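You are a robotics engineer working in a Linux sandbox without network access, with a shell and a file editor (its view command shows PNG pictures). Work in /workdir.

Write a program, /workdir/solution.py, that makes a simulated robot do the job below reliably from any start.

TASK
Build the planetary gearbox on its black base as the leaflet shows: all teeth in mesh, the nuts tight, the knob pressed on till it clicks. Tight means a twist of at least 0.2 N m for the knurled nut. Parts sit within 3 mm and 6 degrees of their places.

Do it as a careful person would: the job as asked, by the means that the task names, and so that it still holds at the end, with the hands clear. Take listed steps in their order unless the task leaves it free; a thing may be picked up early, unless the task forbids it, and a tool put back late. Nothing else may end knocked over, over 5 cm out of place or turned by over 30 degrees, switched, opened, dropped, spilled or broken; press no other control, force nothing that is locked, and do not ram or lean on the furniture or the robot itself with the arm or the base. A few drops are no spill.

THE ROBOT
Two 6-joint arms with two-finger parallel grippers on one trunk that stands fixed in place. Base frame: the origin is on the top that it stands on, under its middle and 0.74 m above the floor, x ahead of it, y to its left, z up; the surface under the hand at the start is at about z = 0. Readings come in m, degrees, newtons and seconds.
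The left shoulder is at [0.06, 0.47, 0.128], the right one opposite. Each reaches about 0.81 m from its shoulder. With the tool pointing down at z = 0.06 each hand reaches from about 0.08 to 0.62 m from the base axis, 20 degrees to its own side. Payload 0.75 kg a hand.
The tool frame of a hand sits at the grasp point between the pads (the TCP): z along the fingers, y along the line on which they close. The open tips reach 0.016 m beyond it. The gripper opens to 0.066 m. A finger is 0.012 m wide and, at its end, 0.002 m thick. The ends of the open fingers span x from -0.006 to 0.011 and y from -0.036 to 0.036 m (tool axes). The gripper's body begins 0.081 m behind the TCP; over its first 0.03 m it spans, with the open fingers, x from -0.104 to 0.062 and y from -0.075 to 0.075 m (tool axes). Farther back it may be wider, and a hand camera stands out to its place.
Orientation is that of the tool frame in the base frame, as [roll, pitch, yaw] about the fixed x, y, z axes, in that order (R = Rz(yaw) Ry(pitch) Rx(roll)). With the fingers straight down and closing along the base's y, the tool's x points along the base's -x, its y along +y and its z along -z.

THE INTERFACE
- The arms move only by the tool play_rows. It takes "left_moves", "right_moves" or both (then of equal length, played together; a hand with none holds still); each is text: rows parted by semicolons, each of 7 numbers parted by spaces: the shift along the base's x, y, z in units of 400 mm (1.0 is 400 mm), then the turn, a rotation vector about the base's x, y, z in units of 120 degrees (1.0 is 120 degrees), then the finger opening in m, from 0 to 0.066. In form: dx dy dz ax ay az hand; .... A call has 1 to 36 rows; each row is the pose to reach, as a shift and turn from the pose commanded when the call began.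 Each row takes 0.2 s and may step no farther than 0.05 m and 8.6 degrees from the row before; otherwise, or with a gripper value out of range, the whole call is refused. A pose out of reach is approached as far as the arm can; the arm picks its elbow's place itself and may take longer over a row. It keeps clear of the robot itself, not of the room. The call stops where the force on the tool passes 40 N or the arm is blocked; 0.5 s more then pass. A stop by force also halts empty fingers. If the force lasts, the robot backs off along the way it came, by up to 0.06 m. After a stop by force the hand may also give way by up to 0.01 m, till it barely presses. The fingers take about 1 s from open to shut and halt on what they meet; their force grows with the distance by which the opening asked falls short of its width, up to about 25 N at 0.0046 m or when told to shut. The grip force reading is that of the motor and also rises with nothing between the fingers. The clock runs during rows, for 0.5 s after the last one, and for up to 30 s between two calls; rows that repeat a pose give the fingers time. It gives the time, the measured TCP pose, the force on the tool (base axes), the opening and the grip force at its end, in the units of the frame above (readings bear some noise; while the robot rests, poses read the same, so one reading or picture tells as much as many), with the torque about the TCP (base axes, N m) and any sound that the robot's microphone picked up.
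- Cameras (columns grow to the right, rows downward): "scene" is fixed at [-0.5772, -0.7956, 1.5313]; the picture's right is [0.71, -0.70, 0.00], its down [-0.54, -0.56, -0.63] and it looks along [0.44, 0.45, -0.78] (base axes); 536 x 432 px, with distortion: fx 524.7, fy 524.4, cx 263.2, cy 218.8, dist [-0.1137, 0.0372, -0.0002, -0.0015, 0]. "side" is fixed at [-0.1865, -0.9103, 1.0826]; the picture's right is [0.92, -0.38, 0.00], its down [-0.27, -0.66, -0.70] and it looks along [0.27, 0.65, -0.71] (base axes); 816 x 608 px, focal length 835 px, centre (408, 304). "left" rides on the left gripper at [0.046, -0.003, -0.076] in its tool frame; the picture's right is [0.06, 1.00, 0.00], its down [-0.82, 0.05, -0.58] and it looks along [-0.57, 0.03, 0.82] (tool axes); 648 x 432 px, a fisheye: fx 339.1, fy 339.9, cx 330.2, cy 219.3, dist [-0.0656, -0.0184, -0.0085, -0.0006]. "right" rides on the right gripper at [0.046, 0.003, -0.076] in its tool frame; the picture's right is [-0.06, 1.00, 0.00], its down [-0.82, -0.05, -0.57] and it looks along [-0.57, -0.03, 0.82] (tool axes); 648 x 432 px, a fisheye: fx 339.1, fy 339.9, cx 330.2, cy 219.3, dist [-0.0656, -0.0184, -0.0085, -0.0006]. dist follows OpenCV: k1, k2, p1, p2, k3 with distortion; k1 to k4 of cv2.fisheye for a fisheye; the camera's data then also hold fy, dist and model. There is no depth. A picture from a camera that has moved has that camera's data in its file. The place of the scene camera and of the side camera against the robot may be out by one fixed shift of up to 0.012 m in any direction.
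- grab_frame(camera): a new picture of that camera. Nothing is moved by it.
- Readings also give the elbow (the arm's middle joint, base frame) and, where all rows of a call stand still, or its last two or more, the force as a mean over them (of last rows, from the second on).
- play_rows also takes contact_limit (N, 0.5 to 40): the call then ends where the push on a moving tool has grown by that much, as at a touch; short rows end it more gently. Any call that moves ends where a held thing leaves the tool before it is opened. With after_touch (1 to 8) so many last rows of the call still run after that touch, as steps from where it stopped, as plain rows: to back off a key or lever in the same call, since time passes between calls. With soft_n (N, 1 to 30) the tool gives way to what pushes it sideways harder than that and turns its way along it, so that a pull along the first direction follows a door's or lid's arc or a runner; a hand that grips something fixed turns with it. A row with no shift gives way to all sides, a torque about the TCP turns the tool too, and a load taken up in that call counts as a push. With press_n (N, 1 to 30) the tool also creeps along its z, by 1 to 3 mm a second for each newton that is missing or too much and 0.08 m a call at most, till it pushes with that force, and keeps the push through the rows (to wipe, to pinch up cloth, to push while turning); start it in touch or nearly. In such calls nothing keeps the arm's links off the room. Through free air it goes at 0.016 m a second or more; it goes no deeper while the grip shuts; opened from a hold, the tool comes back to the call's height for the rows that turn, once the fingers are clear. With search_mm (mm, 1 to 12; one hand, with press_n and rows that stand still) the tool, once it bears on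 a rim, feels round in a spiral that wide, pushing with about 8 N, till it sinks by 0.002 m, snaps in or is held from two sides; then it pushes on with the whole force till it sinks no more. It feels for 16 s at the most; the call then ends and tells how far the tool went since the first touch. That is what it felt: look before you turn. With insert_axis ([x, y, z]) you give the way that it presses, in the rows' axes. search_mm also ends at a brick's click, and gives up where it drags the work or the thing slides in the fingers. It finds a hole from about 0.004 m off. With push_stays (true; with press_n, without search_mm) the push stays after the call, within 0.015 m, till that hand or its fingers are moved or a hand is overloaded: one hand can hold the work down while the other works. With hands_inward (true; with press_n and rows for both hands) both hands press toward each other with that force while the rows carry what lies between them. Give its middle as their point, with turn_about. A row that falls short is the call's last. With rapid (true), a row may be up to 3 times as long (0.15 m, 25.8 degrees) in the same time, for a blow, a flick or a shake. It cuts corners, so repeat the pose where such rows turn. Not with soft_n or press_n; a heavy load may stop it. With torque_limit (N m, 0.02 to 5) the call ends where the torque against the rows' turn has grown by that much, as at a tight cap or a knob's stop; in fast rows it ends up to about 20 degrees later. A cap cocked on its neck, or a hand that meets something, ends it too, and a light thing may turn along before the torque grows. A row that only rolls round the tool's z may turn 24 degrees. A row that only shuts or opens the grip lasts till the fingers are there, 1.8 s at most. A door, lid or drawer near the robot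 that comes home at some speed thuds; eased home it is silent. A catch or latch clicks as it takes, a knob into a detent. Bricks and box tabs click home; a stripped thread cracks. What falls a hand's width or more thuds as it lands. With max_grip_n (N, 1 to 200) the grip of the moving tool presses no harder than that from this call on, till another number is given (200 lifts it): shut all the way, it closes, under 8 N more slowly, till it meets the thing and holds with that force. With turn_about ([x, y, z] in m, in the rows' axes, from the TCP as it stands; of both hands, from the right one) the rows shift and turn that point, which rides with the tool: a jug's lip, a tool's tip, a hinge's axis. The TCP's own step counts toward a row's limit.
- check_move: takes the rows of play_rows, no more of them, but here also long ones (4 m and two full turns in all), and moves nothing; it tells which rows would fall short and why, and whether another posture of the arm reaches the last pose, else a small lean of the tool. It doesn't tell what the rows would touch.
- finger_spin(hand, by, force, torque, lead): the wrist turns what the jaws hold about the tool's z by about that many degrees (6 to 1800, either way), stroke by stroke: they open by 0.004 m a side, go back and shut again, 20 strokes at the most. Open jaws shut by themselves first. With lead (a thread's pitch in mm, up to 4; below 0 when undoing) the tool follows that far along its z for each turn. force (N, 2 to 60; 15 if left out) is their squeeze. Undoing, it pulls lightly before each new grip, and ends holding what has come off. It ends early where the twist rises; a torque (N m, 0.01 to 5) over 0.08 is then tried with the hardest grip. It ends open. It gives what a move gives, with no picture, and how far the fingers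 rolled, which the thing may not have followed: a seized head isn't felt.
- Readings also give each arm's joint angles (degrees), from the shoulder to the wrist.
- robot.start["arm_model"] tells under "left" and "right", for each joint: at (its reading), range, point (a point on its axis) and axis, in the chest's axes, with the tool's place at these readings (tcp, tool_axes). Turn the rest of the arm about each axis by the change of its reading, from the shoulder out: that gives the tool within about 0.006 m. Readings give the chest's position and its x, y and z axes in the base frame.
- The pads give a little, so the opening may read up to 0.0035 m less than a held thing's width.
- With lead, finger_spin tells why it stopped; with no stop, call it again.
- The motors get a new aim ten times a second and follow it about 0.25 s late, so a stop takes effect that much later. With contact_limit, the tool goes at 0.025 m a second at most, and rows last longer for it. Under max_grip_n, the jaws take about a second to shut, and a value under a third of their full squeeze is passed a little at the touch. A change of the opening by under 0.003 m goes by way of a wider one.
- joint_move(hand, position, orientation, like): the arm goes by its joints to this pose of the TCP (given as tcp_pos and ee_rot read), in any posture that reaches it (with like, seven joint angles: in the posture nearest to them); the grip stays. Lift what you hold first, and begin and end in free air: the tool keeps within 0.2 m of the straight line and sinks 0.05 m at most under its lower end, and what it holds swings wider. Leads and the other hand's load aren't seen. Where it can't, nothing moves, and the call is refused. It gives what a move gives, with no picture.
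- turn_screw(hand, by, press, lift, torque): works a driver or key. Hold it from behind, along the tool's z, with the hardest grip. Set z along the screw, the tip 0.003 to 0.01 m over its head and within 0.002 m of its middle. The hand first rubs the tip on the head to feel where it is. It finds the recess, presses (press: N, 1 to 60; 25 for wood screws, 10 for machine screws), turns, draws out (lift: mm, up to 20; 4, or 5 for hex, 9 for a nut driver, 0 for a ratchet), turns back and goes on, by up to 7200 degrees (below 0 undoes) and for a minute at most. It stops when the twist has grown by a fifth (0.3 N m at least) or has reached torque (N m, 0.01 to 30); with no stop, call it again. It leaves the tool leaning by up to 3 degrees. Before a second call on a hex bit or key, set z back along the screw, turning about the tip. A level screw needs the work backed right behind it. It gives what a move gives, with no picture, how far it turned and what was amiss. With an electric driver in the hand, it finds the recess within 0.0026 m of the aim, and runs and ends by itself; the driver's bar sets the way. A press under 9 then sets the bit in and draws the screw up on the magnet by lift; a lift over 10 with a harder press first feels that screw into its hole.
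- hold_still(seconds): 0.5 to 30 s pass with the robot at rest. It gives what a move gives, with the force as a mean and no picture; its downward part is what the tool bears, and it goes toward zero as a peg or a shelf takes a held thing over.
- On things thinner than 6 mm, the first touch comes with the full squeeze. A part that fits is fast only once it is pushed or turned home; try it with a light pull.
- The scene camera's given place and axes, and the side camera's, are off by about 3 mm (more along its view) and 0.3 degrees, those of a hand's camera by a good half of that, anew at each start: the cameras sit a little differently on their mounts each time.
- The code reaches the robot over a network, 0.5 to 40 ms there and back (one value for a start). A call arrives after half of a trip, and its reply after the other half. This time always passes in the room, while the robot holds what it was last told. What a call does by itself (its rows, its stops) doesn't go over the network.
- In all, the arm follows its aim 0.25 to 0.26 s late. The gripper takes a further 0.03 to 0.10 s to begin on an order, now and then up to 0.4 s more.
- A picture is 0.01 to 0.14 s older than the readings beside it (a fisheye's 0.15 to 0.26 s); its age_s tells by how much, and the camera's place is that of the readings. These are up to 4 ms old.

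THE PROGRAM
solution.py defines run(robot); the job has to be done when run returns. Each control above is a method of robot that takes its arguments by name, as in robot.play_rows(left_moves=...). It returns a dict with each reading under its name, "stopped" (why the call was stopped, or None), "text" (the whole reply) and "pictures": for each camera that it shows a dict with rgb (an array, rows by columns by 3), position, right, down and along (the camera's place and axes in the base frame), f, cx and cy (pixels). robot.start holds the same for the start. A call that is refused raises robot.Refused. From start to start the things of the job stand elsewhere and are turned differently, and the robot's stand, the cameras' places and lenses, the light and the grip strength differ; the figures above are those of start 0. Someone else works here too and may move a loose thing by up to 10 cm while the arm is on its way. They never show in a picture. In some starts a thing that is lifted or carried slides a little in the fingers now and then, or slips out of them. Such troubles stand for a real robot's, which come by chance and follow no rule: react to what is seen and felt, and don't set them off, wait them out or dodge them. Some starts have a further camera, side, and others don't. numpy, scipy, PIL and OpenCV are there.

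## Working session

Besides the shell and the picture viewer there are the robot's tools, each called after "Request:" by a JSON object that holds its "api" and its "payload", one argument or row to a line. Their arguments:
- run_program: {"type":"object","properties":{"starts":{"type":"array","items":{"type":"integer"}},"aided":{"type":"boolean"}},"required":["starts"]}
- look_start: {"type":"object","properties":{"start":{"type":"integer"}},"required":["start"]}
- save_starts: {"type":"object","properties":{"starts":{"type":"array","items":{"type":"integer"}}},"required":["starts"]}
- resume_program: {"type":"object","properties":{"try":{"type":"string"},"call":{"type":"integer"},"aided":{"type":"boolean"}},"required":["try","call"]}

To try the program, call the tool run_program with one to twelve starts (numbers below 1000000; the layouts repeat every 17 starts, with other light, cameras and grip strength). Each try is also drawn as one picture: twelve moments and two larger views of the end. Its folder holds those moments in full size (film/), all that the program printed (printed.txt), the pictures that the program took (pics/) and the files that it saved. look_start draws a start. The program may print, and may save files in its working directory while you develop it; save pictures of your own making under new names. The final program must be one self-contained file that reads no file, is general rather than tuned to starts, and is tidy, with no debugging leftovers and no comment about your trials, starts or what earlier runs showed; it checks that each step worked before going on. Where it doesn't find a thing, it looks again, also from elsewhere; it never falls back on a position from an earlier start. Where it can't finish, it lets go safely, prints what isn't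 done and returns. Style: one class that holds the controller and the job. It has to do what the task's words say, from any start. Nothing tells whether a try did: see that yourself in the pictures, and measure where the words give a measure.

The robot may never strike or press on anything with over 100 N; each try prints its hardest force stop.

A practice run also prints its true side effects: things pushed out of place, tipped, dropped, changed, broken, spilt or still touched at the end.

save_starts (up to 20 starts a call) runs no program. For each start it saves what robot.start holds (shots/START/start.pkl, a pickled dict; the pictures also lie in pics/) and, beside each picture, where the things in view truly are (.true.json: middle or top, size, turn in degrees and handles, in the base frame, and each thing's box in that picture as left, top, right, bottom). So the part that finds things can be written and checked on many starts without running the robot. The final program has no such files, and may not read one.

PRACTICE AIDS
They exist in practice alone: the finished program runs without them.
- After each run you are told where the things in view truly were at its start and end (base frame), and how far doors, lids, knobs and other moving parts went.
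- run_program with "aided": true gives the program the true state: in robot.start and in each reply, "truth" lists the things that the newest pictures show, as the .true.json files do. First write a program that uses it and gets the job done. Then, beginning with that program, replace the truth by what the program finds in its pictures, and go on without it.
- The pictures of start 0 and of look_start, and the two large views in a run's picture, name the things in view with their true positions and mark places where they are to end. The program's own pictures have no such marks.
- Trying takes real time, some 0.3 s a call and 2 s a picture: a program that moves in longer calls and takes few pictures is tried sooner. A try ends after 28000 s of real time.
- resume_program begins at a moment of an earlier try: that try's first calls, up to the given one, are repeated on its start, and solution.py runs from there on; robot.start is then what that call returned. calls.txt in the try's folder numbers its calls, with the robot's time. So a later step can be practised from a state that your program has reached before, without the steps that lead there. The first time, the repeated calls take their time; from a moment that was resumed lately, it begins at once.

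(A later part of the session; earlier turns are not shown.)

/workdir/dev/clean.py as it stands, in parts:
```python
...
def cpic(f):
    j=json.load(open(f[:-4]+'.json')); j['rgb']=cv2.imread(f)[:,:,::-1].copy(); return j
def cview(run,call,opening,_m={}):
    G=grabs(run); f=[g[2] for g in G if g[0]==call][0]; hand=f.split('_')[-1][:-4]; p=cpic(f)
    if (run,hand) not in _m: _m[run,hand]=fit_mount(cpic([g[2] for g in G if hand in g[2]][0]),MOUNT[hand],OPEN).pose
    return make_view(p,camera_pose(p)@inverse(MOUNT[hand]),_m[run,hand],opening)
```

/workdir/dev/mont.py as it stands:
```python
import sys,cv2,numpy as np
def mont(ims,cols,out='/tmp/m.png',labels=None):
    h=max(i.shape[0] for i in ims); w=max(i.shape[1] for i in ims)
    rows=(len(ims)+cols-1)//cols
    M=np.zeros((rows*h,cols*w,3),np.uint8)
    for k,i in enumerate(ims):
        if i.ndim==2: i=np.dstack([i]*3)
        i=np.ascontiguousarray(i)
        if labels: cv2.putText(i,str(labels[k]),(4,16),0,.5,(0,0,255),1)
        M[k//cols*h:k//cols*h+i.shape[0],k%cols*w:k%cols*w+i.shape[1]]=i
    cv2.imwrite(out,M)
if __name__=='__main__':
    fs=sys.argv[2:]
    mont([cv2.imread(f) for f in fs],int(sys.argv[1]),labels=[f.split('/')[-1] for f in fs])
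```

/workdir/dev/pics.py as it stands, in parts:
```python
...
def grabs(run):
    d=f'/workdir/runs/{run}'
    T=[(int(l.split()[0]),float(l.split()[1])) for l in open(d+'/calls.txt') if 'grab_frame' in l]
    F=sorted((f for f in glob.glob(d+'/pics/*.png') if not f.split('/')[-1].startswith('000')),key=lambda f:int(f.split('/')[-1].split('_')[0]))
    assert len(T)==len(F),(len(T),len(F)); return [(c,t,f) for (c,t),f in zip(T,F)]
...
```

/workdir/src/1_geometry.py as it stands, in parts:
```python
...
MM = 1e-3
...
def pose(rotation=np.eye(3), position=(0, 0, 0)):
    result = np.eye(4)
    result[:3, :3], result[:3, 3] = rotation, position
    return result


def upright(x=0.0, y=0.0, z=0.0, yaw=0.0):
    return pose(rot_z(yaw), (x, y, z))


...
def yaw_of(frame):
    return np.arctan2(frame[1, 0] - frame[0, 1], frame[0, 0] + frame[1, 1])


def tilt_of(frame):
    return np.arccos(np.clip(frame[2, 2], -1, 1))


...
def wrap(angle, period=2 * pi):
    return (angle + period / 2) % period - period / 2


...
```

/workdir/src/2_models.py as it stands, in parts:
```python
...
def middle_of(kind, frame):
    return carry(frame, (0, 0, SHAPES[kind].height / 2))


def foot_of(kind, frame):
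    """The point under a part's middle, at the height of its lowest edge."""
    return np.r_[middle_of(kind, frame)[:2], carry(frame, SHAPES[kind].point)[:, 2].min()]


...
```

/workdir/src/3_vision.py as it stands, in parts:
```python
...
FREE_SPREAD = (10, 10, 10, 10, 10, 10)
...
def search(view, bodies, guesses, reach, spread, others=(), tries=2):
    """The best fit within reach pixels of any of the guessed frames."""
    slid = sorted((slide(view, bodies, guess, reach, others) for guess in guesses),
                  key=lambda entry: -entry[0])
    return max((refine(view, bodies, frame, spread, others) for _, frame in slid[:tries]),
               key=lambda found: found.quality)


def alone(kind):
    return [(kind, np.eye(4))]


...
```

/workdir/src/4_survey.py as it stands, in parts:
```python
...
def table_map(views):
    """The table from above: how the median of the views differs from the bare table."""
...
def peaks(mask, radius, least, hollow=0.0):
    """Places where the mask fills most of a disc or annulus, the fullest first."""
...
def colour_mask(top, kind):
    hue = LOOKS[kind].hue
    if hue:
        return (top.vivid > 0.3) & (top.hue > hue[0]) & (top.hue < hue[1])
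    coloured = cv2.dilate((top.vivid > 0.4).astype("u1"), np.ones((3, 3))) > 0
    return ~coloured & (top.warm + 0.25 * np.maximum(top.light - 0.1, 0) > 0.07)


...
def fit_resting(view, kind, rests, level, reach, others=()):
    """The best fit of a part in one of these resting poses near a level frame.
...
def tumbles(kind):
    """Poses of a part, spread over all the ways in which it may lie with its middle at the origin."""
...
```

```bash
cd /workdir && cat src/3_vision.py; cat dev/clean.py dev/t_r102b.py
```

```text
# ---------------------------------------------------------------- fitting drawings to pictures

# How far a fit may stray from what is expected: mm along and degrees about the part's axes.
STACK_SPREAD = (3, 3, 3, 1, 1, 1)
ROTOR_SPREAD = (0.3, 0.3, 0.3, 0.3, 0.3, 5)
SEATED_SPREAD = (0.1, 0.1, 3, 0.5, 0.5, 5)
HELD_SPREAD = (1, 0.5, 0.1, 0.1, 0.2, 3)
SLID_SPREAD = (3, 1, 2, 2, 8, 3)
RESTING_SPREAD = (20, 20, 0.25, 0.1, 0.1, 10)
FREE_SPREAD = (10, 10, 10, 10, 10, 10)


def fisheye_radius(lens, angle):
    return angle * np.polyval([*lens.dist[::-1], 1], angle ** 2)


def project(lens, points):
    """Pixels of points given in the camera's frame."""
    across = np.hypot(points[..., 0], points[..., 1]) + 1e-12
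    angle = np.arctan2(across, points[..., 2])
    radius = fisheye_radius(lens, np.minimum(angle, 1.2)) + np.maximum(angle - 1.2, 0)
    return points[..., :2] * (radius / across)[..., None] * lens.focal + lens.centre


def pixels_of(view, points):
    return project(view.lens, carry(inverse(view.eye), points))


def point_at(view, pixel, height):
    """Where the ray of a pixel meets a level plane."""
    flat = (np.asarray(pixel, float) - view.lens.centre) / view.lens.focal + 1e-12
    angles = np.linspace(0, 1.3, 600)
    angle = np.interp(norm(flat), fisheye_radius(view.lens, angles), angles)
    ray = view.eye[:3, :3] @ np.r_[flat / norm(flat) * np.sin(angle), np.cos(angle)]
    return view.eye[:3, 3] + ray * (height - view.eye[2, 3]) / min(ray[2], -0.05)


def camera_pose(picture):
    left, _, right = np.linalg.svd(np.array([picture[k] for k in ("right", "down", "along")]).T)
    return pose(left @ right, picture["position"])


def make_view(picture, tool, mount, opening):
    """A hand camera's picture; clear holds each pixel's distance from the fingers and the rim."""
    lens = Bag(focal=np.array([picture["f"], picture["fy"]]), dist=list(picture["dist"])[:4],
               centre=np.array([picture["cx"], picture["cy"]]))
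    free = np.zeros(picture["rgb"].shape[:2], "u1")
    cv2.circle(free, tuple(lens.centre.astype(int)), int(0.95 * lens.focal[0]), 1, -1)
    for outline in both_fingers(FINGER_OUTLINE, opening):
        outline = np.linspace(outline, np.roll(outline, -1, 0), 10, axis=1).reshape(-1, 3)
        cv2.fillPoly(free, [project(lens, carry(inverse(mount), outline)).round().astype("i4")], 0)
    free[[0, -1]] = free[:, [0, -1]] = 0
    return Bag(image=cv2.GaussianBlur(picture["rgb"].astype("f4"), (0, 0), 0.7), lens=lens,
               clear=cv2.distanceTransform(free, cv2.DIST_L2, 3), tool=tool, eye=tool @ mount,
               edge_maps=None, tinted=None)


def tinted(view):
    """The view with its colours strengthened, so that steel stands out from the table."""
    if view.tinted is None:
        grey = view.image.mean(2, keepdims=True)
        view.tinted = Bag(**{**vars(view), "image": grey + 7 * (view.image - grey), "edge_maps": None})
    return view.tinted


def lookup(image, pixels):
    column, row = np.moveaxis(np.round(pixels).astype(int), -1, 0)
    return image[np.clip(row, 0, image.shape[0] - 1), np.clip(column, 0, image.shape[1] - 1)]


def hidden_by(shape, points, eye):
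    """Which of the points the solid hides from the eye; all in the solid's frame."""
    ray = eye - points
    ray /= norm(ray, axis=1)[:, None]
    a = (ray[:, :2] ** 2).sum(1) + 1e-12
    b = (ray[:, :2] * points[:, :2]).sum(1)
    root = np.sqrt(np.maximum(b * b - a * ((points[:, :2] ** 2).sum(1) - shape.radius ** 2), 0))
    slab = (np.array([[0], [shape.height]]) - points[:, 2]) / (ray[:, 2] + 1e-12)
    enter = np.maximum(np.maximum((-b - root) / a, slab.min(0)), 0)
    leave = np.minimum((-b + root) / a, slab.max(0))
    crossing = leave > enter + 1e-5
    steps = np.linspace(0.03, 0.995, 36) ** 1.5
    way = enter[crossing, None] + (leave - enter)[crossing, None] * steps
    probe = (points[crossing, None] + way[..., None] * ray[crossing, None]).astype("f4")
    index = (probe[..., :2] / shape.cell + (shape.half + 0.5)).astype("i4")
    index = index[..., 1] * len(shape.low) + index[..., 0]
    hidden = np.zeros(len(points), bool)
    hidden[crossing] = ((probe[..., 2] > shape.low.ravel()[index])
                        & (probe[..., 2] < shape.high.ravel()[index])).any(1)
    return hidden


def edges_in_view(view, bodies, frame, others=(), margin=6):
    """The edges that the view shows of bodies, a list of (kind, pose in the frame).

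    others, with poses in the robot's base frame, only hide.
    """
    screens = [(SHAPES[kind], inverse(frame @ at)) for kind, at in bodies]
    screens += [(SHAPES[kind], inverse(at)) for kind, at in others]
    rows = []
    for kind, at in bodies:
        shape = SHAPES[kind]
        sight = carry(inverse(frame @ at), view.eye[:3, 3]) - shape.point
        a, b = shape.normal, shape.other_normal
        facing, other_facing = (sight * a).sum(1) > 0, (sight * b).sum(1) > 0
        sharp = (a * b).sum(1) < 0.1
        keep = np.nonzero((facing != other_facing) | (facing & sharp))[0]
        proud = shape.point[keep] + 0.3 * MM * (a[keep] + b[keep]) * [1, 1, 0] + [0, 0, 0.2 * MM]
        proud = carry(frame @ at, proud)
        shown = lookup(view.clear, pixels_of(view, proud)) > margin
        for screen, into in screens:
            keep, proud = keep[shown], proud[shown]
            shown = ~hidden_by(screen, carry(into, proud), carry(into, view.eye[:3, 3]))
        keep = keep[shown]
        rows.append(np.c_[carry(at, shape.point[keep]), shape.tangent[keep] @ at[:3, :3].T,
                          shape.length[keep]])
    rows = np.vstack(rows)
    return Bag(point=rows[:, :3], tangent=rows[:, 3:6], length=rows[:, 6])


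def draw_edges(view, edges, frame):
    """Pixel, normal in the picture and weight (length in pixels) of each edge sample."""
    pixels = pixels_of(view, carry(frame, edges.point))
    along = (pixels_of(view, carry(frame, edges.point + 1e-5 * edges.tangent)) - pixels) / 1e-5
    scale = norm(along, axis=1) + 1e-9
    return pixels, along[:, ::-1] * [1, -1] / scale[:, None], np.minimum(scale * edges.length, 8)


def nearest_edges(view, pixels, normals, reach):
    """Distance along each normal to the likeliest edge in the picture, and that edge's strength."""
    offsets = np.arange(-reach - 1.5, reach + 1.6, 0.5)
    lines = pixels[:, None] + offsets[:, None] * normals[:, None]
    aside = (normals[:, ::-1] * [1, -1])[:, None]
    profile = sum(cv2.remap(view.image, (lines + k * aside).astype("f4"), None, cv2.INTER_CUBIC,
                            borderMode=cv2.BORDER_REPLICATE) for k in (-1, 0, 1)) / 3
    step = norm(profile[:, 2:] - profile[:, :-2], axis=2) * 100 / (profile[:, 1:-1].mean(2) + 40)
    before, here, after, offsets = step[:, :-2], step[:, 1:-1], step[:, 2:], offsets[2:-2]
    strength = np.where((here >= before) & (here > after), here ** 2 / (here ** 2 + 64), 0)
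    merit = strength * here ** 0.25 * np.exp(-0.5 * (offsets / (0.6 * reach)) ** 2)
    best = np.arange(len(pixels)), merit.argmax(1)
    bend = np.minimum(before[best] - 2 * here[best] + after[best], -1e-6)
    fraction = np.clip(0.25 * (before[best] - after[best]) / bend, -0.5, 0.5)
    return offsets[best[1]] + fraction, strength[best]


def pull_onto_edges(view, edges, frame, prior, spread, reaches):
    """Gauss-Newton steps of a frame toward the picture's edges.

    spread says how far it may stray from the prior: mm along and degrees about its own axes.
    """
    if len(edges.point) < 8:
        return Bag(pose=frame, quality=0.0, support=0.0)
    stiffness = 1 / np.r_[np.array(spread[:3]) * MM, rad(spread[3:])] ** 2
    for reach in reaches:
        pixels, normals, length = draw_edges(view, edges, frame)
        miss, strength = nearest_edges(view, pixels, normals, reach)
        weight = 1.4 * length * strength / (1 + (miss / max(0.35, reach / 4)) ** 2)
        nudged = pixels_of(view, carry(frame, edges.point[:, None] + 1e-6 * np.eye(3)))
        slope = ((nudged - pixels[:, None]) * normals[:, None]).sum(2) / 1e-6
        slope = np.c_[slope, np.cross(edges.point, slope)]
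        step = np.linalg.solve(
            slope.T @ (slope * weight[:, None]) + np.diag(stiffness),
            slope.T @ (weight * miss) + stiffness * twist(np.eye(4), inverse(frame) @ prior))
        frame = frame @ pose(rot_exp(step[3:]), step[:3])
    support = (length * strength * np.exp(-0.5 * (miss / 0.7) ** 2)).sum()
    return Bag(pose=frame, quality=support / (length.sum() + 20), support=support)


def refine(view, bodies, frame, spread, others=(), prior=None):
    prior = frame if prior is None else prior
    for reaches in (8, 6, 5, 4), (3, 3, 2, 2):
        edges = edges_in_view(view, bodies, frame, others)
        found = pull_onto_edges(view, edges, frame, prior, spread, reaches)
        frame = found.pose
    return found


MAP_BORDER = 64


def edge_maps(view):
    """How clearly an edge runs through each pixel, for twelve directions."""
    if view.edge_maps is None:
        scale = (12.5 / (view.image.mean(2) + 40))[..., None]
        gx, gy = cv2.Sobel(view.image, -1, 1, 0) * scale, cv2.Sobel(view.image, -1, 0, 1) * scale
        xx, xy, yy = (gx * gx).sum(2), (gx * gy).sum(2), (gy * gy).sum(2)
        maps = []
        for c, s in unit(np.arange(12) * pi / 12).astype("f4"):
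            energy = c * c * xx + 2 * c * s * xy + s * s * yy
            clarity = energy / (energy + 100) * np.square(np.square(energy / (xx + yy + 1e-3)))
            clarity[view.clear < 4] = 0.1
            clarity = np.pad(cv2.GaussianBlur(clarity, (0, 0), 0.9), MAP_BORDER, constant_values=0.1)
            maps.append((255 * clarity).astype("u1"))
        view.edge_maps = maps
    return view.edge_maps


def slide(view, bodies, frame, reach, others):
    """Score and level shift of the frame that best lay its edges on the picture's."""
    edges = edges_in_view(view, bodies, frame, others)
    if len(edges.point) < 8:
        return 0.0, frame
    few = slice(None, None, max(1, len(edges.point) // 200))
    pixels, normals, length = (column[few] for column in draw_edges(view, edges, frame))
    directions = np.round(np.arctan2(normals[:, 1], normals[:, 0]) * 12 / pi).astype(int) % 12
    reach = min(reach, MAP_BORDER)
    maps, size = edge_maps(view), 2 * reach + 1
    total = np.zeros((size, size), "f4")
    corners = np.round(pixels).astype(int) + MAP_BORDER - reach
    for (x, y), direction, weight in zip(corners, directions, length.astype("f4")):
        total += weight * maps[direction][y:y + size, x:x + size]
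    y, x = np.unravel_index(total.argmax(), total.shape)
    middle = carry(frame, edges.point.mean(0))
    moved = point_at(view, pixels_of(view, middle) + [x - reach, y - reach], middle[2])
    return total[y, x] / (length.sum() + 20), pose(position=moved - middle) @ frame


def search(view, bodies, guesses, reach, spread, others=(), tries=2):
    """The best fit within reach pixels of any of the guessed frames."""
    slid = sorted((slide(view, bodies, guess, reach, others) for guess in guesses),
                  key=lambda entry: -entry[0])
    return max((refine(view, bodies, frame, spread, others) for _, frame in slid[:tries]),
               key=lambda found: found.quality)


def alone(kind):
    return [(kind, np.eye(4))]


def fit_mount(picture, mount, opening):
    """The camera's pose on the hand, from where the picture shows the fingers."""
    view = make_view(picture, np.eye(4), mount, opening)
    rows = []
    for (a, b), count in zip(np.vstack(both_fingers(FINGER_EDGES, opening)), (30, 30, 5) * 2):
        span = norm(b - a)
        rows += [np.r_[a + (b - a) * t, (b - a) / span, span / count]
                 for t in np.linspace(0.1, 0.9, count)]
    rows = np.array(rows)
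    edges = Bag(point=carry(inverse(mount), rows[:, :3]), tangent=rows[:, 3:6] @ mount[:3, :3],
                length=rows[:, 6])
    fits = [pull_onto_edges(view, edges, mount @ pose(position=shift * MM), mount,
                            (2, 2, 3, 0.1, 0.1, 0.1), (14, 12, 10, 8, 6, 4, 3, 2, 2))
            for shift in np.vstack([np.zeros(3), 2 * np.eye(3), -2 * np.eye(3)])]
    found = max(fits, key=lambda fit: fit.quality)
    return Bag(pose=inverse(found.pose @ inverse(mount)) @ mount, quality=found.quality)


from show import *
from pics import grabs
def cpic(f):
    j=json.load(open(f[:-4]+'.json')); j['rgb']=cv2.imread(f)[:,:,::-1].copy(); return j
def cview(run,call,opening,_m={}):
    G=grabs(run); f=[g[2] for g in G if g[0]==call][0]; hand=f.split('_')[-1][:-4]; p=cpic(f)
    if (run,hand) not in _m: _m[run,hand]=fit_mount(cpic([g[2] for g in G if hand in g[2]][0]),MOUNT[hand],OPEN).pose
    return make_view(p,camera_pose(p)@inverse(MOUNT[hand]),_m[run,hand],opening)
from clean import *
run='027_start102'
for c in 133,136,142,146,164,167,204,291,463,466,470:
    v=cview(run,c,.02); h='right' if c<400 else 'left'; print(c,v.tool[:3,3]*1e3,'z',v.tool[:3,2],'x',v.tool[:3,0],deg(backward(SHOULDERS[h],v.tool)).round())
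v=cview(run,466,.0313)
f=max((search(v,alone('ring'),[v.tool@inverse(grip_pose('ring',rad(a),side,rad(l))) for l in (-16,-8,0,8,16)],30,FREE_SPREAD) for side in (1,-1) for a in range(25,100,10)),key=lambda f:f.quality)
H=inverse(v.tool)@f.pose; print(f.quality,deg(lean_for(H)),carry(inverse(H),TIP)*1e3); body=[('ring',pose(position=-PINCH)@H)]
v=cview(run,470,.012); p=v.tool@pose(position=PINCH)
f=search(v,body,[p@pose(rot_exp(rad([a,b,g])),(0,0,z*MM)) for a in (-8,0,8) for b in range(-52,53,4) for g in (-6,0,6) for z in (-3,0,3,6)],25,FREE_SPREAD,tries=12)
m=inverse(p)@f.pose; print(round(f.quality,2),m[:3,3]*1e3,deg(rot_log(m[:3,:3])))
# replay sight_held
b=GearboxBuilder.__new__(GearboxBuilder); H=pickle.load(open('/tmp/H102.pkl','rb')); arm=Bag(held=Bag(kind='ring',pose=H))
for c in 142,146,164,167,204,256,291:
    v=cview(run,c,.012); b.sight_held(arm,v); t=carry(inverse(arm.held.pose),TIP); print(c,deg(lean_for(arm.held.pose)).round(),deg(np.arctan2(t[1],t[0])).round(),refine(v,alone('ring'),v.tool@arm.held.pose,FREE_SPREAD).quality)
```

```bash
cd /workdir && cat dev/pics.py; python dev/pics.py 027_start102 185-370,550-640 0.5 5; cat runs/027_start102/printed.txt | head -30
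```

```text
# pics.py run t0 t1 [zoom] [cols] : hand pictures of a clean run between two robot times
import sys,glob,cv2,json,re
sys.path.insert(0,'/workdir/dev')
from mont import mont
def grabs(run):
    d=f'/workdir/runs/{run}'
    T=[(int(l.split()[0]),float(l.split()[1])) for l in open(d+'/calls.txt') if 'grab_frame' in l]
    F=sorted((f for f in glob.glob(d+'/pics/*.png') if not f.split('/')[-1].startswith('000')),key=lambda f:int(f.split('/')[-1].split('_')[0]))
    assert len(T)==len(F),(len(T),len(F)); return [(c,t,f) for (c,t),f in zip(T,F)]
if __name__=='__main__':
    a=sys.argv; G=[g for g in grabs(a[1]) if any(float(x.split('-')[0])<=g[1]<=float(x.split('-')[1]) for x in a[2].split(','))]; z=float(a[3])
    mont([cv2.resize(cv2.imread(f)[::-1,::-1],None,fx=z,fy=z,interpolation=cv2.INTER_AREA) for c,t,f in G],int(a[4]),labels=[f'c{c} t{t:.0f}' for c,t,f in G])
Trying again: the ring is not between the fingers.
Trying again: the ring is not where it was.
Trying again: the ring is not where it was.
Trying again: the ring is not where it was.
Trying again: the ring is not where it was.
Trying again: the ring is not where it was.
Trying again: the ring is not where it was.
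Trying again: the ring is not where it was.
Trying again: the ring is not where it was.
Trying again: the ring is not where it was.
Trying again: the ring is not where it was.
Trying again: the ring is not where it was.
Trying again: the ring is not where it was.
Trying again: the ring is not where it was.
Stopped: the ring could not be put in.
Not fitted: ring, planet, planet, planet, sun, cover, nut, nut, nut, knob.
```

View /tmp/m.png

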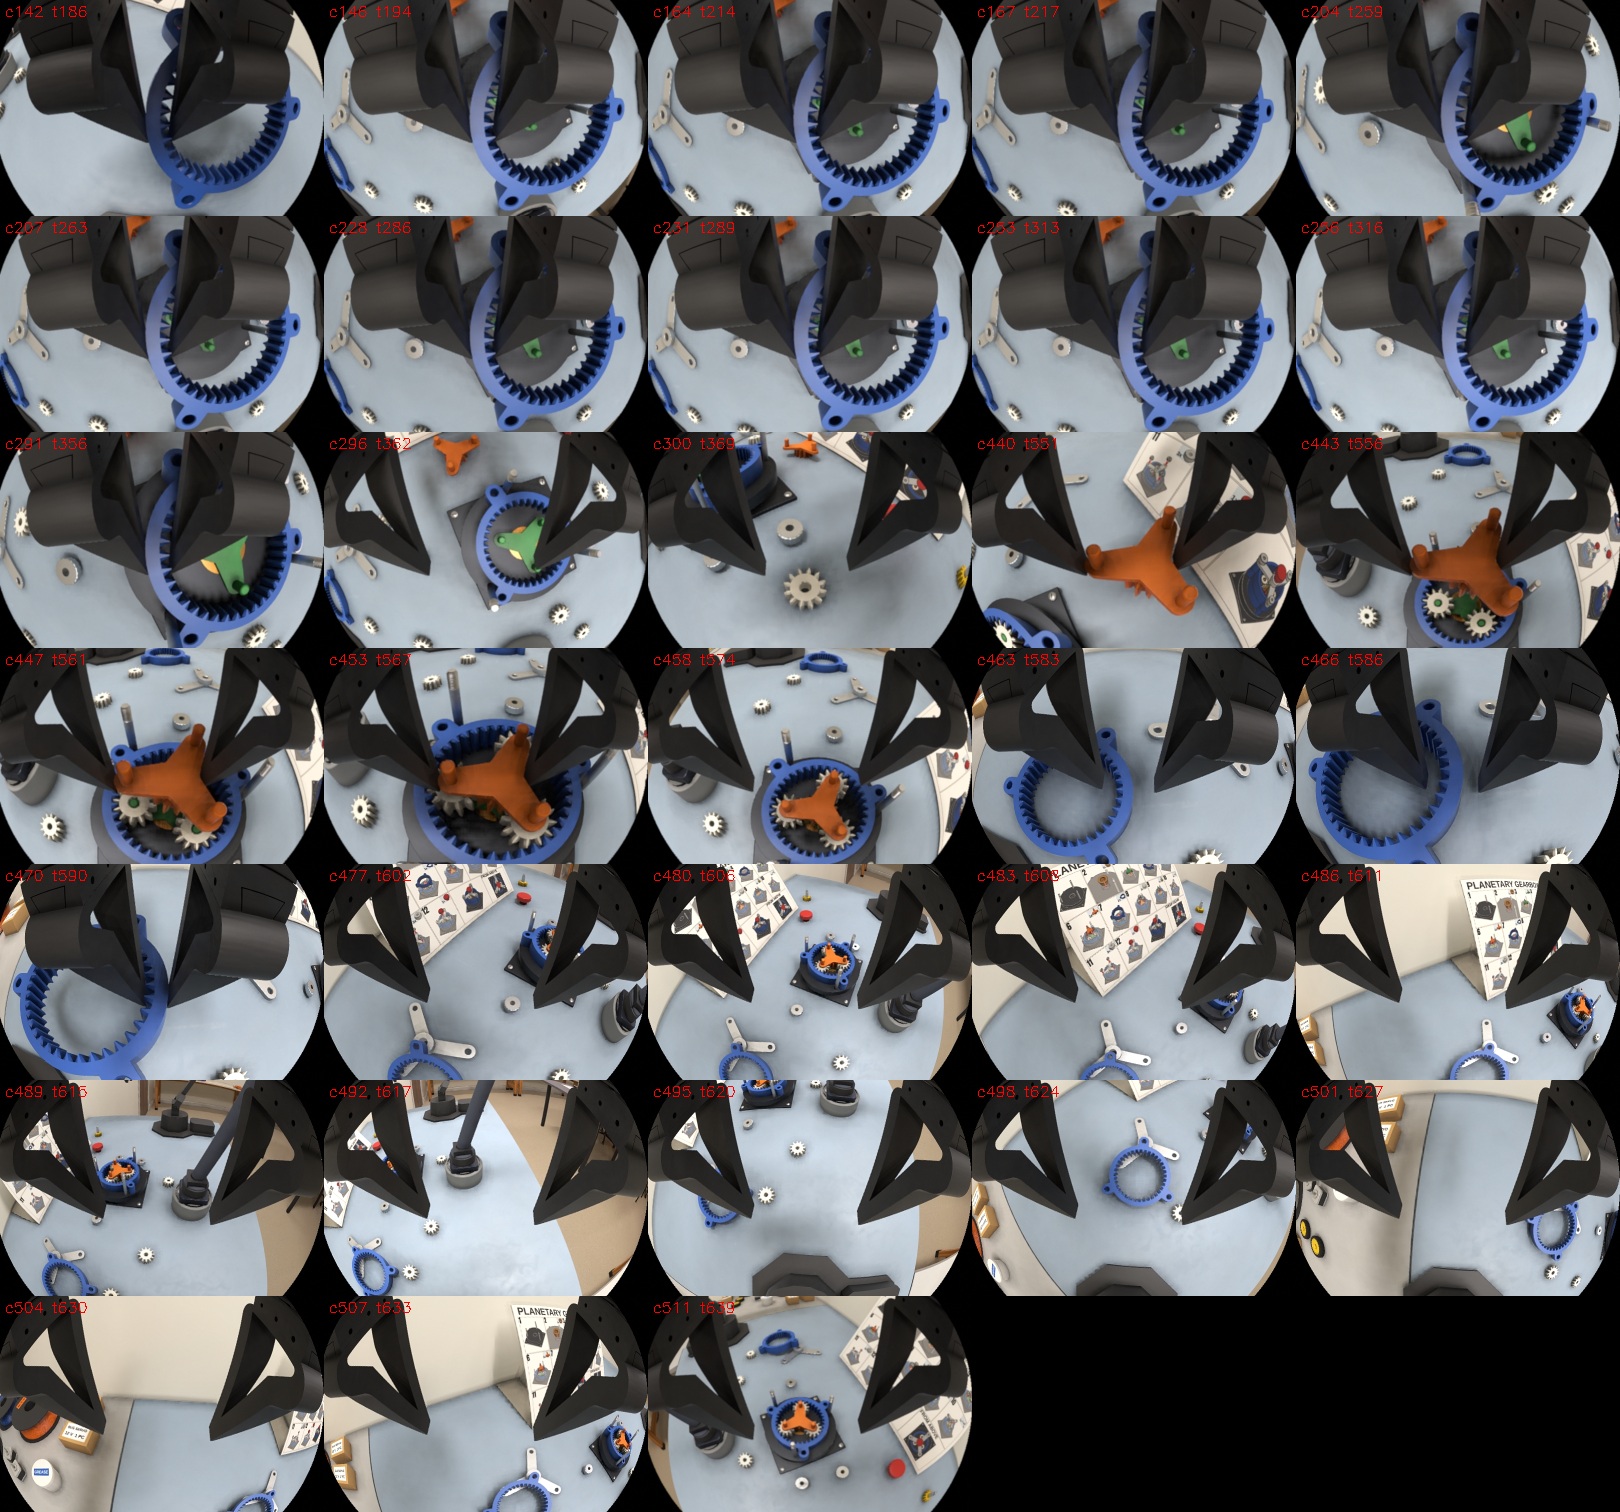

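```bash
cd /workdir && python dev/pics.py 027_start102 660-760 0.5 5; cat src/5_clearance.py; cat dev/hooks.py; cat dev/show.py
```

```text
# ---------------------------------------------------------------- keeping clear of things

MARGINS = ((0, 400), (1, 60), (2, 20), (4, 6), (8, 2))  # cells of room, and the cost of less
DETOUR, BLOCKED = 170, 300  # costs of putting a part down on the way, and of no way at all


def obstacle_maps(heights, bodies):
    """Height maps of the room and the bodies in it, grown by each of the margins."""
    heights = heights.copy()
    for kind, frame in bodies:
        shape = SHAPES[kind]
        rows, columns = 3 * np.array(np.nonzero(shape.high[::3, ::3] > 0))
        flat = (np.c_[columns, rows] - shape.half) * shape.cell
        for share in 0, 0.5, 1:
            z = share * shape.high[rows, columns] + (1 - share) * shape.low[rows, columns]
            points = carry(frame, np.c_[flat, z])
            x, y = np.clip(cells_of(points).round(), 0, np.array(heights.T.shape) - 1).astype(int).T
            np.maximum.at(heights, (y, x), points[:, 2].astype("f4"))
    return [cv2.dilate(heights, cv2.getStructuringElement(cv2.MORPH_ELLIPSE, (2 * cells + 1,) * 2))
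            + 0.6 * cells * CELL for cells, _ in MARGINS]


def crowding(maps, points):
    """The cost of points being near obstacles; over BLOCKED where they are in one."""
    cells, z = cells_of(points), points[:, 2]
    cost = 400 * (z.min() < MM)
    for heights, (_, price) in zip(maps[::-1], MARGINS[::-1]):
        if not (z < lookup(heights, cells)).any():
            break
        cost += price
    return cost


def tip_crowding(bodies, points):
    """The cost of fingertips being within a few millimetres of the bodies."""
    reach = np.vstack([circle(radius * MM, 8) for radius in (1, 2.5, 4)])
    probes = (points[:, None] + np.c_[reach, np.zeros(len(reach))]).reshape(-1, 3)
    return 0.6 * sum(under_top(kind, frame, probes).sum() for kind, frame in bodies
                     if frame[2, 3] + SHAPES[kind].height > points[:, 2].min())


def posture_cost(q):
    """The cost of a posture for fine work; over BLOCKED where the arm cannot take it."""
    margin = deg(joint_margin(q))
    stretch = max(0, 48 - deg(q[2]))
    flanks = np.array([(0, 42, -26), (0, -42, -26), (0, 28, -112), (0, -28, -112)]) * MM
    off_shoulder = min(norm(carry(forward(0, q), flanks)[:, :2], axis=1) / MM - [133, 133, 148, 148])
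    return (1000 * (margin < 0) + 2 * max(0, 10 - margin) + 0.03 * stretch ** 2
            + 0.4 * max(0, 14 - off_shoulder) ** 2 + 1.5 * abs(q[5]) + 2 * abs(q[3]))




# ---- dev hooks
import time as _time, traceback as _tb, pickle as _pk, os as _os, copy as _copy
cv2.setNumThreads(1)
np.set_printoptions(suppress=True, linewidth=200, formatter={'float_kind': lambda x: '%.1f' % x})
_LOG = open('dev.txt', 'w', buffering=1); _os.makedirs('v', exist_ok=True)
_CUR = Bag(n=0, fits=[], depth=0, view=None, best={})
def _log(*a): print(' ' * _CUR.depth, *a, file=_LOG)
def _ls(s): return ' '.join(sorted(p.kind[:2] + ('' if tilt_of(p.pose) < .1 else '@%.0f' % deg(tilt_of(p.pose))) + ('?' if p.quality < .42 else '') for p in s.loose))
def _p(T): return f'{T[:3,3]*1e3}r{deg(rot_log(T[:3,:3]))}'
def _tw(a, b): t = twist(a, b); return f'{t[:3]*1e3}r{deg(t[3:])}'
_refine0 = refine
def refine(view, bodies, frame, *a, **k):
    f = _refine0(view, bodies, frame, *a, **k); kind = bodies[0][0]
    if view is _CUR.view and f.quality > _CUR.best.get(kind, (0, 0, -1))[2]: _CUR.best[kind] = (kind, f.pose @ bodies[0][1], f.quality, f.support)
    return f
def _q(kind):
    b = _CUR.best.pop(kind, None)
    if b is None: return 'q-'
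    _CUR.fits.append(b[:3]); _pk.dump(_CUR.fits, open(f'v/{_CUR.n:03d}f.pkl', 'wb'))
    return f'#{_CUR.n} q{b[2]:.2f}/{b[3]:.0f}'
class _Robot:
    def __init__(s, robot): s.r = robot; s.start = robot.start; s.Refused = robot.Refused; s.calls = 0
    def __getattr__(s, name):
        def f(**k):
            r = getattr(s.r, name)(**k); s.calls += 1
            x = [l for l in r['text'].split('\n') if l.strip() and not l.startswith(('t:', 'left_', 'right_', 'chest', 'left joints', 'right joints')) and 'stops so far' not in l]
            if name not in ('grab_frame', 'hold_still') and (x or r['stopped']) or 'heard' in r['text']: _log('!!', name, r.get('t'), ' | '.join(x).replace('; the commanded pose is now the measured one', '').replace(', approached as far as the arm can', '').replace(' (the readings are from after the stop)', ''))
            return r
        return f
class Dev(GearboxBuilder):
    ctx = ''; goal = None
    def play(s, arm, aims, **o):
        r = super().play(arm, aims, **o)
        if s.ctx in ('lower',) and arm.held: _log('.', (carry(s.tool(arm), arm.held.pose[:3, 3]) - carry(s.goal, arm.held.pose[:3, 3])) * 1e3, 'p', s.push(arm) * 1e3, 'F', np.array(s.reading[arm.name + '_force']))
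        return r
    def lower(s, arm, goal, *a, **k):
        s.goal = goal; return super().lower(arm, goal, *a, **k)
    def look(s, arm):
        shot = s.snap(arm); v = s.view_of(shot); _CUR.n += 1; _CUR.fits = []; _CUR.view = v; _CUR.best = {}
        pic = {**shot.picture, 'rgb': cv2.imencode('.png', shot.picture['rgb'])[1]}
        _pk.dump(dict(picture=pic, tool=v.tool, mount=arm.mount, opening=shot.opening, hand=arm.name, base=s.base, arm=arm, built=s.built, rotor=s.rotor, loose=s.loose, held=arm.held, truth=s.reading.get('truth')), open(f'v/{_CUR.n:03d}.pkl', 'wb'))
        s.check_grip(arm); return v
    def dump(s):
        _pk.dump({k: v for k, v in vars(s).items() if k not in ('robot', 'reading') and not callable(v)}, open(f'v/state{s.robot.calls:04d}.pkl', 'wb'))
def _wrap(name, after=lambda s, r, *a, **k: r, quiet=False, before=None):
    f = getattr(Dev, name, None)
    if f is None: return
    def g(s, *a, **k):
        if not quiet: _log(f'{name} t={s.reading["t"]:.0f} c={s.robot.calls}', *[x if isinstance(x, str) else getattr(x, 'name', getattr(x, 'kind', '')) for x in a if isinstance(x, (str, Bag))])
        was = before(s, *a, **k) if before else None
        _CUR.depth += not quiet; c = s.robot.calls; old = s.ctx; s.ctx = name
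        try: r = f(s, *a, **k)
        except (InterruptedError, RuntimeError) as e:
            if not hasattr(e, 'told'): _log('!!INT', name, s.reading['t'], e)
            e.told = 1; raise
        finally: _CUR.depth -= not quiet; s.ctx = old
        s.was = was; x = after(s, r, *a, **k)
        if x is not None: _log(f'={name}' + (f'[{s.robot.calls-c}]' if s.robot.calls > c else ''), x)
        return r
    setattr(Dev, name, g)
_wrap('get_bearings', lambda s, r: (_p(s.base), [str(deg(a.error)) for a in s.arms], _ls(s)))
_wrap('plan', lambda s, r, *a, **k: r and f'{r.arm.name} cost {r.cost:.0f} from {r.part.pose[:2,3]*1e3} lean {deg(np.arctan2(r.grip[2,0],-r.grip[2,2]))*-1:.0f} q {deg(backward(r.arm.shoulder, r.tool)).astype(int)} tilt{deg(tilt_of(r.part.pose)):.0f} {r.direct}', True)
_wrap('settle', lambda s, r, arm, goal, ac, h, point=TIP, *a, **k: _tw(goal @ pose(position=point), s.tool(arm) @ pose(position=point)) if ac < 1.1 else None, True)
_wrap('sight_loose', lambda s, r, view, part, *a: f'{_q(part.kind)} {_tw(s.was, part.pose)} z{foot_of(part.kind, part.pose)[2]*1e3:.1f} tilt{deg(tilt_of(part.pose)):.0f}', True, lambda s, view, part, *a: part.pose.copy())
_wrap('sight_held', lambda s, r, arm, view: f'{_q(arm.held.kind)} {_p(pose(position=-PINCH)@arm.held.pose@inverse(s.was)@pose(position=PINCH))} gap {s.gap(arm)*1e3:.1f}', True, lambda s, arm, view: arm.held.pose.copy())
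_wrap('sight_stack', lambda s, r, arm, view: f'{_q("base")} {_tw(s.was, arm.base)}' + (f' part {_p(inverse(arm.base)@view.tool@arm.held.pose)[:-1].split("r")[0]} tilt {deg(tilt_of(inverse(arm.base)@view.tool@arm.held.pose)):.1f}' if arm.held else ''), True, lambda s, arm, view: arm.base.copy())
_wrap('sight_rotor', lambda s, r, arm, view: f'{_q(s.rotor[0].kind)} {_p(s.rotor[0].pose)}', True)
_wrap('lower', lambda s, r, *a, **k: None)
_wrap('inspect', lambda s, r, arm, part, *a: f'#{_CUR.n} q{r.quality:.2f}/{r.support:.0f} {_p(r.pose)}')
_wrap('sight_seated', lambda s, r, arm, part, *a: f'{_q(part.kind)} {_p(r.pose)}', True)
_wrap('fingers', lambda s, r, arm, o: f'{o*1e3:.1f} -> {s.gap(arm)*1e3:.1f} {s.reading[arm.name+"_grasp_force"]}N {(s.tool(arm) - s.was)[:3,3]*1e3}' if abs(min(o, OPEN) - s.gap(arm)) > .001 else None, True, lambda s, arm, o: s.tool(arm))
_wrap('pick'); _wrap('insert', lambda s, r, *a, **k: r is not None)
_wrap('fit_part', lambda *a, **k: None, False, lambda s, *a, **k: s.dump())
_wrap('let_go'); _wrap('open_place', lambda s, r, arm: f'{r[:3,3]*1e3} lean {deg(lean_for(arm.held.pose)):.0f} q {deg(backward(arm.shoulder, r)).astype(int)}', True); _wrap('carry_over', lambda s, r, arm, *a: deg(s.joints(arm)).astype(int), True); _wrap('hunt', lambda s, r, *a: _ls(s) if s.robot.calls > s.was else None, True, lambda s, *a: s.robot.calls)
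_wrap('look_for', lambda s, r, *a: _ls(s), True)
def _main(d): d.work()
def run(robot):
    d = Dev(_Robot(robot)); t0 = _time.time()
    try: _main(d)
    except Exception: _log(_tb.format_exc()); print(_tb.format_exc()[-150:])
    finally: print('built', len(d.built), 'real %.0f cpu %.0f' % (_time.time() - t0, _time.process_time()))
def _truth(s, name, z=.03): return [(x['centre'], x['yaw'], x['tilt']) for x in s.reading.get('truth') or [] if name in x['name'] and x['centre'][2] > z]
_wrap('roll', lambda s, r, arm, o, a, *x, **k: f'{deg(a):.0f} {r} {s.tool(arm)[:3,3]*1e3} ax{deg(s.tool(arm)[:2,2])} q5 {deg(s.joints(arm)[5]):.1f} gap {s.gap(arm)*1e3:.1f} T{s.reading[arm.name+"_wrist_torque"]} F{s.reading[arm.name+"_force"]} {_truth(s,"nut")}', True)
_wrap('look_on_gearbox', lambda s, r, kind: (f'#{_CUR.n}', [f'q{p.quality:.2f} {middle_of(kind, p.pose)*1e3} t{deg(tilt_of(p.pose)):.0f}' for p in s.loose if p.perched], _truth(s, kind.split()[0], .012)))
_wrap('screw'); _wrap('press')
def _resume(d, path):
    vars(d).update(_pk.loads(path))
# show.py run n1,n2.. [zoom|c(rop)] [cols]
exec(open('/workdir/dev/lib.py').read())
def load(run,n):
    d=Bag(**pickle.load(open(glob.glob(f'/workdir/runs/{run}/v/{n:03d}.pkl')[0],'rb'))); d.picture['rgb']=cv2.imdecode(d.picture['rgb'],1)
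    d.view=make_view(d.picture,d.tool,d.mount,d.opening); f=glob.glob(f'/workdir/runs/{run}/v/{n:03d}f.pkl'); d.fits=pickle.load(open(f[0],'rb')) if f else []
    return d
if __name__=='__main__':
    ims=[];lab=[]; zoom=float(sys.argv[2]) if len(sys.argv)>2 else .8
    for spec in sys.argv[1].split():
        run,ns=spec.split(':'); run='%03d_start%s'%(int(run.split('/')[0]),run.split('/')[1])
        for n in ns.split(','):
            d=load(run,abs(int(n))); best={}
            for k,T,q in sorted(d.fits,key=lambda f:f[2]): best[k]=T
            ims.append(overlay(d.view,list(best.items()) if int(n)>0 else [],zoom=zoom)); lab.append(run[9:]+':'+n)
    mont(ims,int(sys.argv[3]) if len(sys.argv)>3 else min(3,len(ims)),labels=lab)
```

View /tmp/m.png

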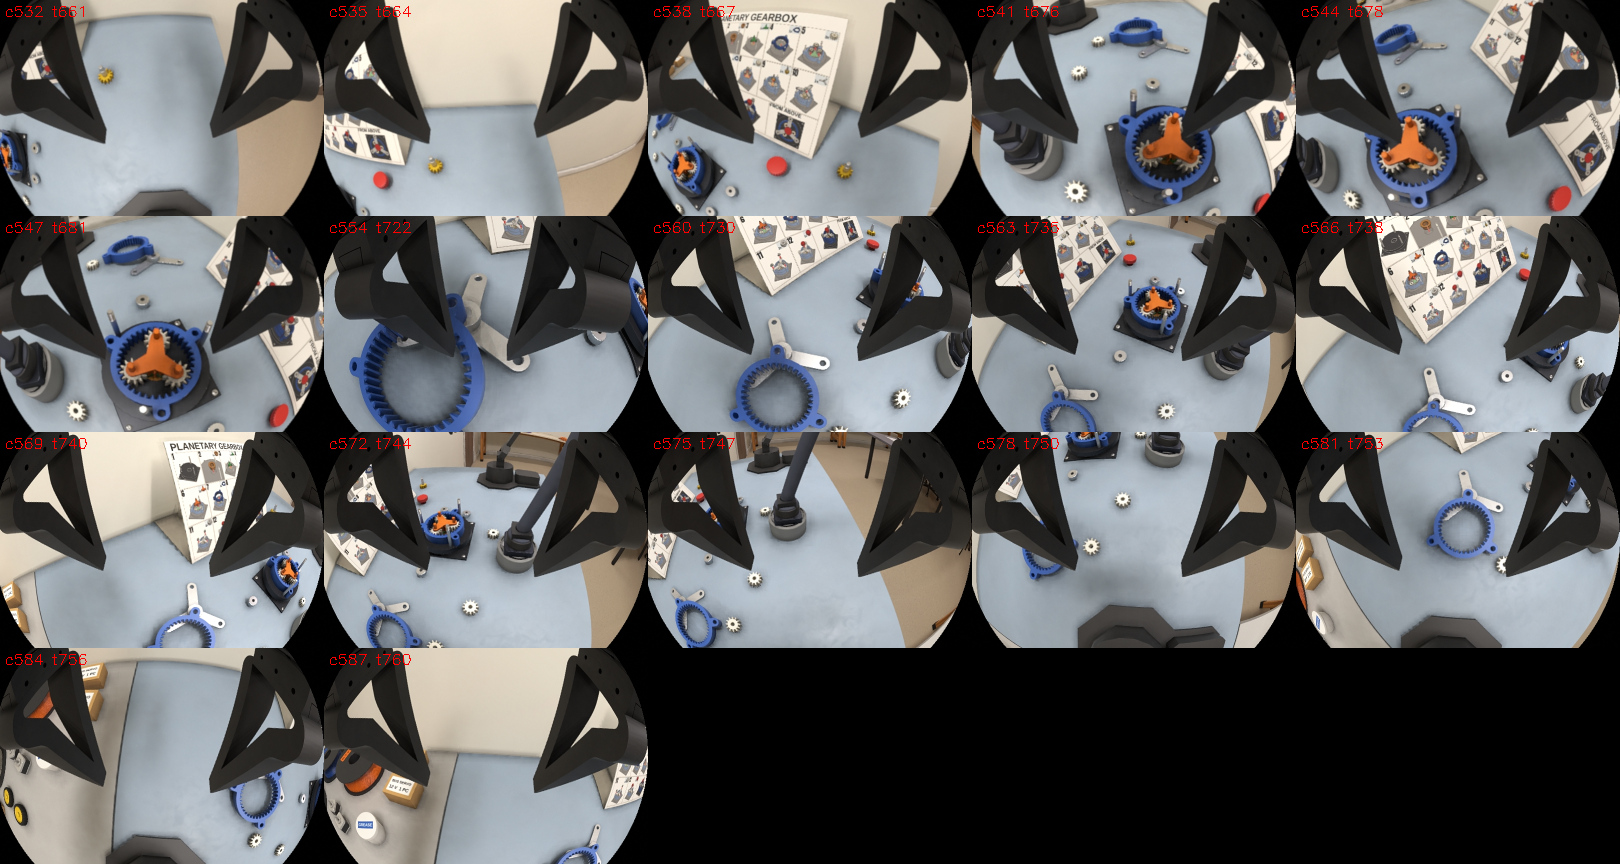

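```bash
cd /workdir/dev && cat > t_prop.py <<'E'
from clean import *
import time
run='027_start102'
G=grabs(run)
for c,t,f in G:
    if c<500: continue
    p=cpic(f)
    if p['position'][2]>0.16: continue
    v=cview(run,c,.0313)
    top=table_map([v]); pl=peaks(colour_mask(top,'ring'),.057,.2,.042)
    if not len(pl): print(c,'none'); continue
    flat=fit_resting(v,'ring',[np.eye(4)],upright(*pl[0]),40)
    t0=time.time()
    mid=middle_of('ring',flat.pose)
    pr=search(v,alone('ring'),[pose(position=mid+(0,0,z*MM))@e for e in tumbles('ring') for z in (8,)],40,FREE_SPREAD,tries=4)
    print(c,round(flat.quality,2),mid*1e3,round(pr.quality,2),round(pr.support),middle_of('ring',pr.pose)*1e3,round(deg(tilt_of(pr.pose))),round(deg(wrap(yaw_of(pr.pose),rad(120)))),round(foot_of('ring',pr.pose)[2]*1e3,1),'%.1fs'%(time.time()-t0),len(tumbles('ring')))
E
python t_prop.py
```

```text
554 0.23 [255.3  279.2   13.89] 0.32 512 [246.36 277.05  19.28] 6 -47 0.3 3.2s 960
637 0.23 [252.04 281.13  12.49] 0.68 1014 [247.02 277.6   20.96] 7 -47 2.2 3.1s 960
719 0.24 [241.15 273.05  12.61] 0.34 547 [246.56 273.3   19.53] 3 -47 4.1 2.8s 960
803 0.24 [240.64 261.76  12.33] 0.38 549 [245.53 271.03  22.67] 7 -48 3.7 2.9s 960
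816 0.25 [245.7  273.84  13.31] 0.69 1257 [247.23 273.18  22.2 ] 8 -47 3.0 3.4s 960
898 0.28 [247.19 277.23  12.64] 0.69 1258 [248.34 276.52  19.06] 7 -47 0.1 3.3s 960
981 0.23 [252.55 269.39  14.08] 0.65 1101 [247.47 274.71  19.85] 7 -47 1.0 3.3s 960
991 0.28 [247.39 277.32  11.45] 0.65 1114 [247.76 275.97  18.81] 7 -47 0.0 3.3s 960
1074 0.25 [245.25 279.92  12.06] 0.61 1271 [246.45 276.66  21.46] 7 -47 3.0 3.3s 960
1156 0.32 [247.62 276.58  13.72] 0.68 1323 [248.1  275.72  19.71] 7 -47 0.7 3.1s 960
1167 0.28 [246.9  279.28  13.16] 0.65 1225 [247.67 278.52  20.09] 7 -47 1.4 3.1s 960
1250 0.22 [246.81 276.58  12.17] 0.65 1336 [246.96 272.7   22.42] 7 -47 3.3 3.2s 960
1331 0.23 [237.68 272.45  12.68] 0.34 681 [245.67 272.81  21.77] 8 -41 1.8 3.1s 960
```

```bash
cd /workdir/dev && sed -i 's/^    print(c,round(flat.quality/    pr=search(v,alone("ring"),[raised(pr.pose,z*MM)@upright(yaw=rad(y)) for z in (-6,-3,0,3) for y in (0,)],20,FREE_SPREAD)\n    print(c,round(flat.quality/; s/tries=4/tries=10/' t_prop.py && python t_prop.py
```

```text
554 0.23 [255.3  279.2   13.89] 0.63 1098 [246.49 277.06  21.45] 7 -47 3.0 3.3s 960
637 0.23 [252.04 281.13  12.49] 0.68 1028 [247.02 277.6   20.96] 7 -47 2.3 3.7s 960
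719 0.24 [241.15 273.05  12.61] 0.64 1072 [246.54 273.4   22.72] 7 -47 3.7 3.3s 960
803 0.24 [240.64 261.76  12.33] 0.68 996 [246.92 272.89  22.67] 8 -47 3.3 3.4s 960
816 0.25 [245.7  273.84  13.31] 0.69 1248 [247.23 273.17  22.19] 8 -47 3.0 3.6s 960
898 0.28 [247.19 277.23  12.64] 0.69 1259 [248.34 276.52  19.06] 7 -47 0.1 3.6s 960
981 0.23 [252.55 269.39  14.08] 0.65 1105 [247.47 274.71  19.85] 7 -47 1.0 3.6s 960
991 0.28 [247.39 277.32  11.45] 0.65 1114 [247.76 275.97  18.82] 7 -47 0.0 3.4s 960
1074 0.25 [245.25 279.92  12.06] 0.62 1279 [246.45 276.66  21.47] 7 -47 3.1 3.7s 960
1156 0.32 [247.62 276.58  13.72] 0.68 1327 [248.1  275.72  19.7 ] 7 -47 0.7 3.4s 960
1167 0.28 [246.9  279.28  13.16] 0.65 1223 [247.67 278.52  20.08] 7 -47 1.4 3.4s 960
1250 0.22 [246.81 276.58  12.17] 0.65 1338 [246.96 272.7   22.42] 7 -47 3.3 3.5s 960
1331 0.23 [237.68 272.45  12.68] 0.64 1306 [246.55 273.01  23.29] 7 -47 4.4 2.9s 960
```

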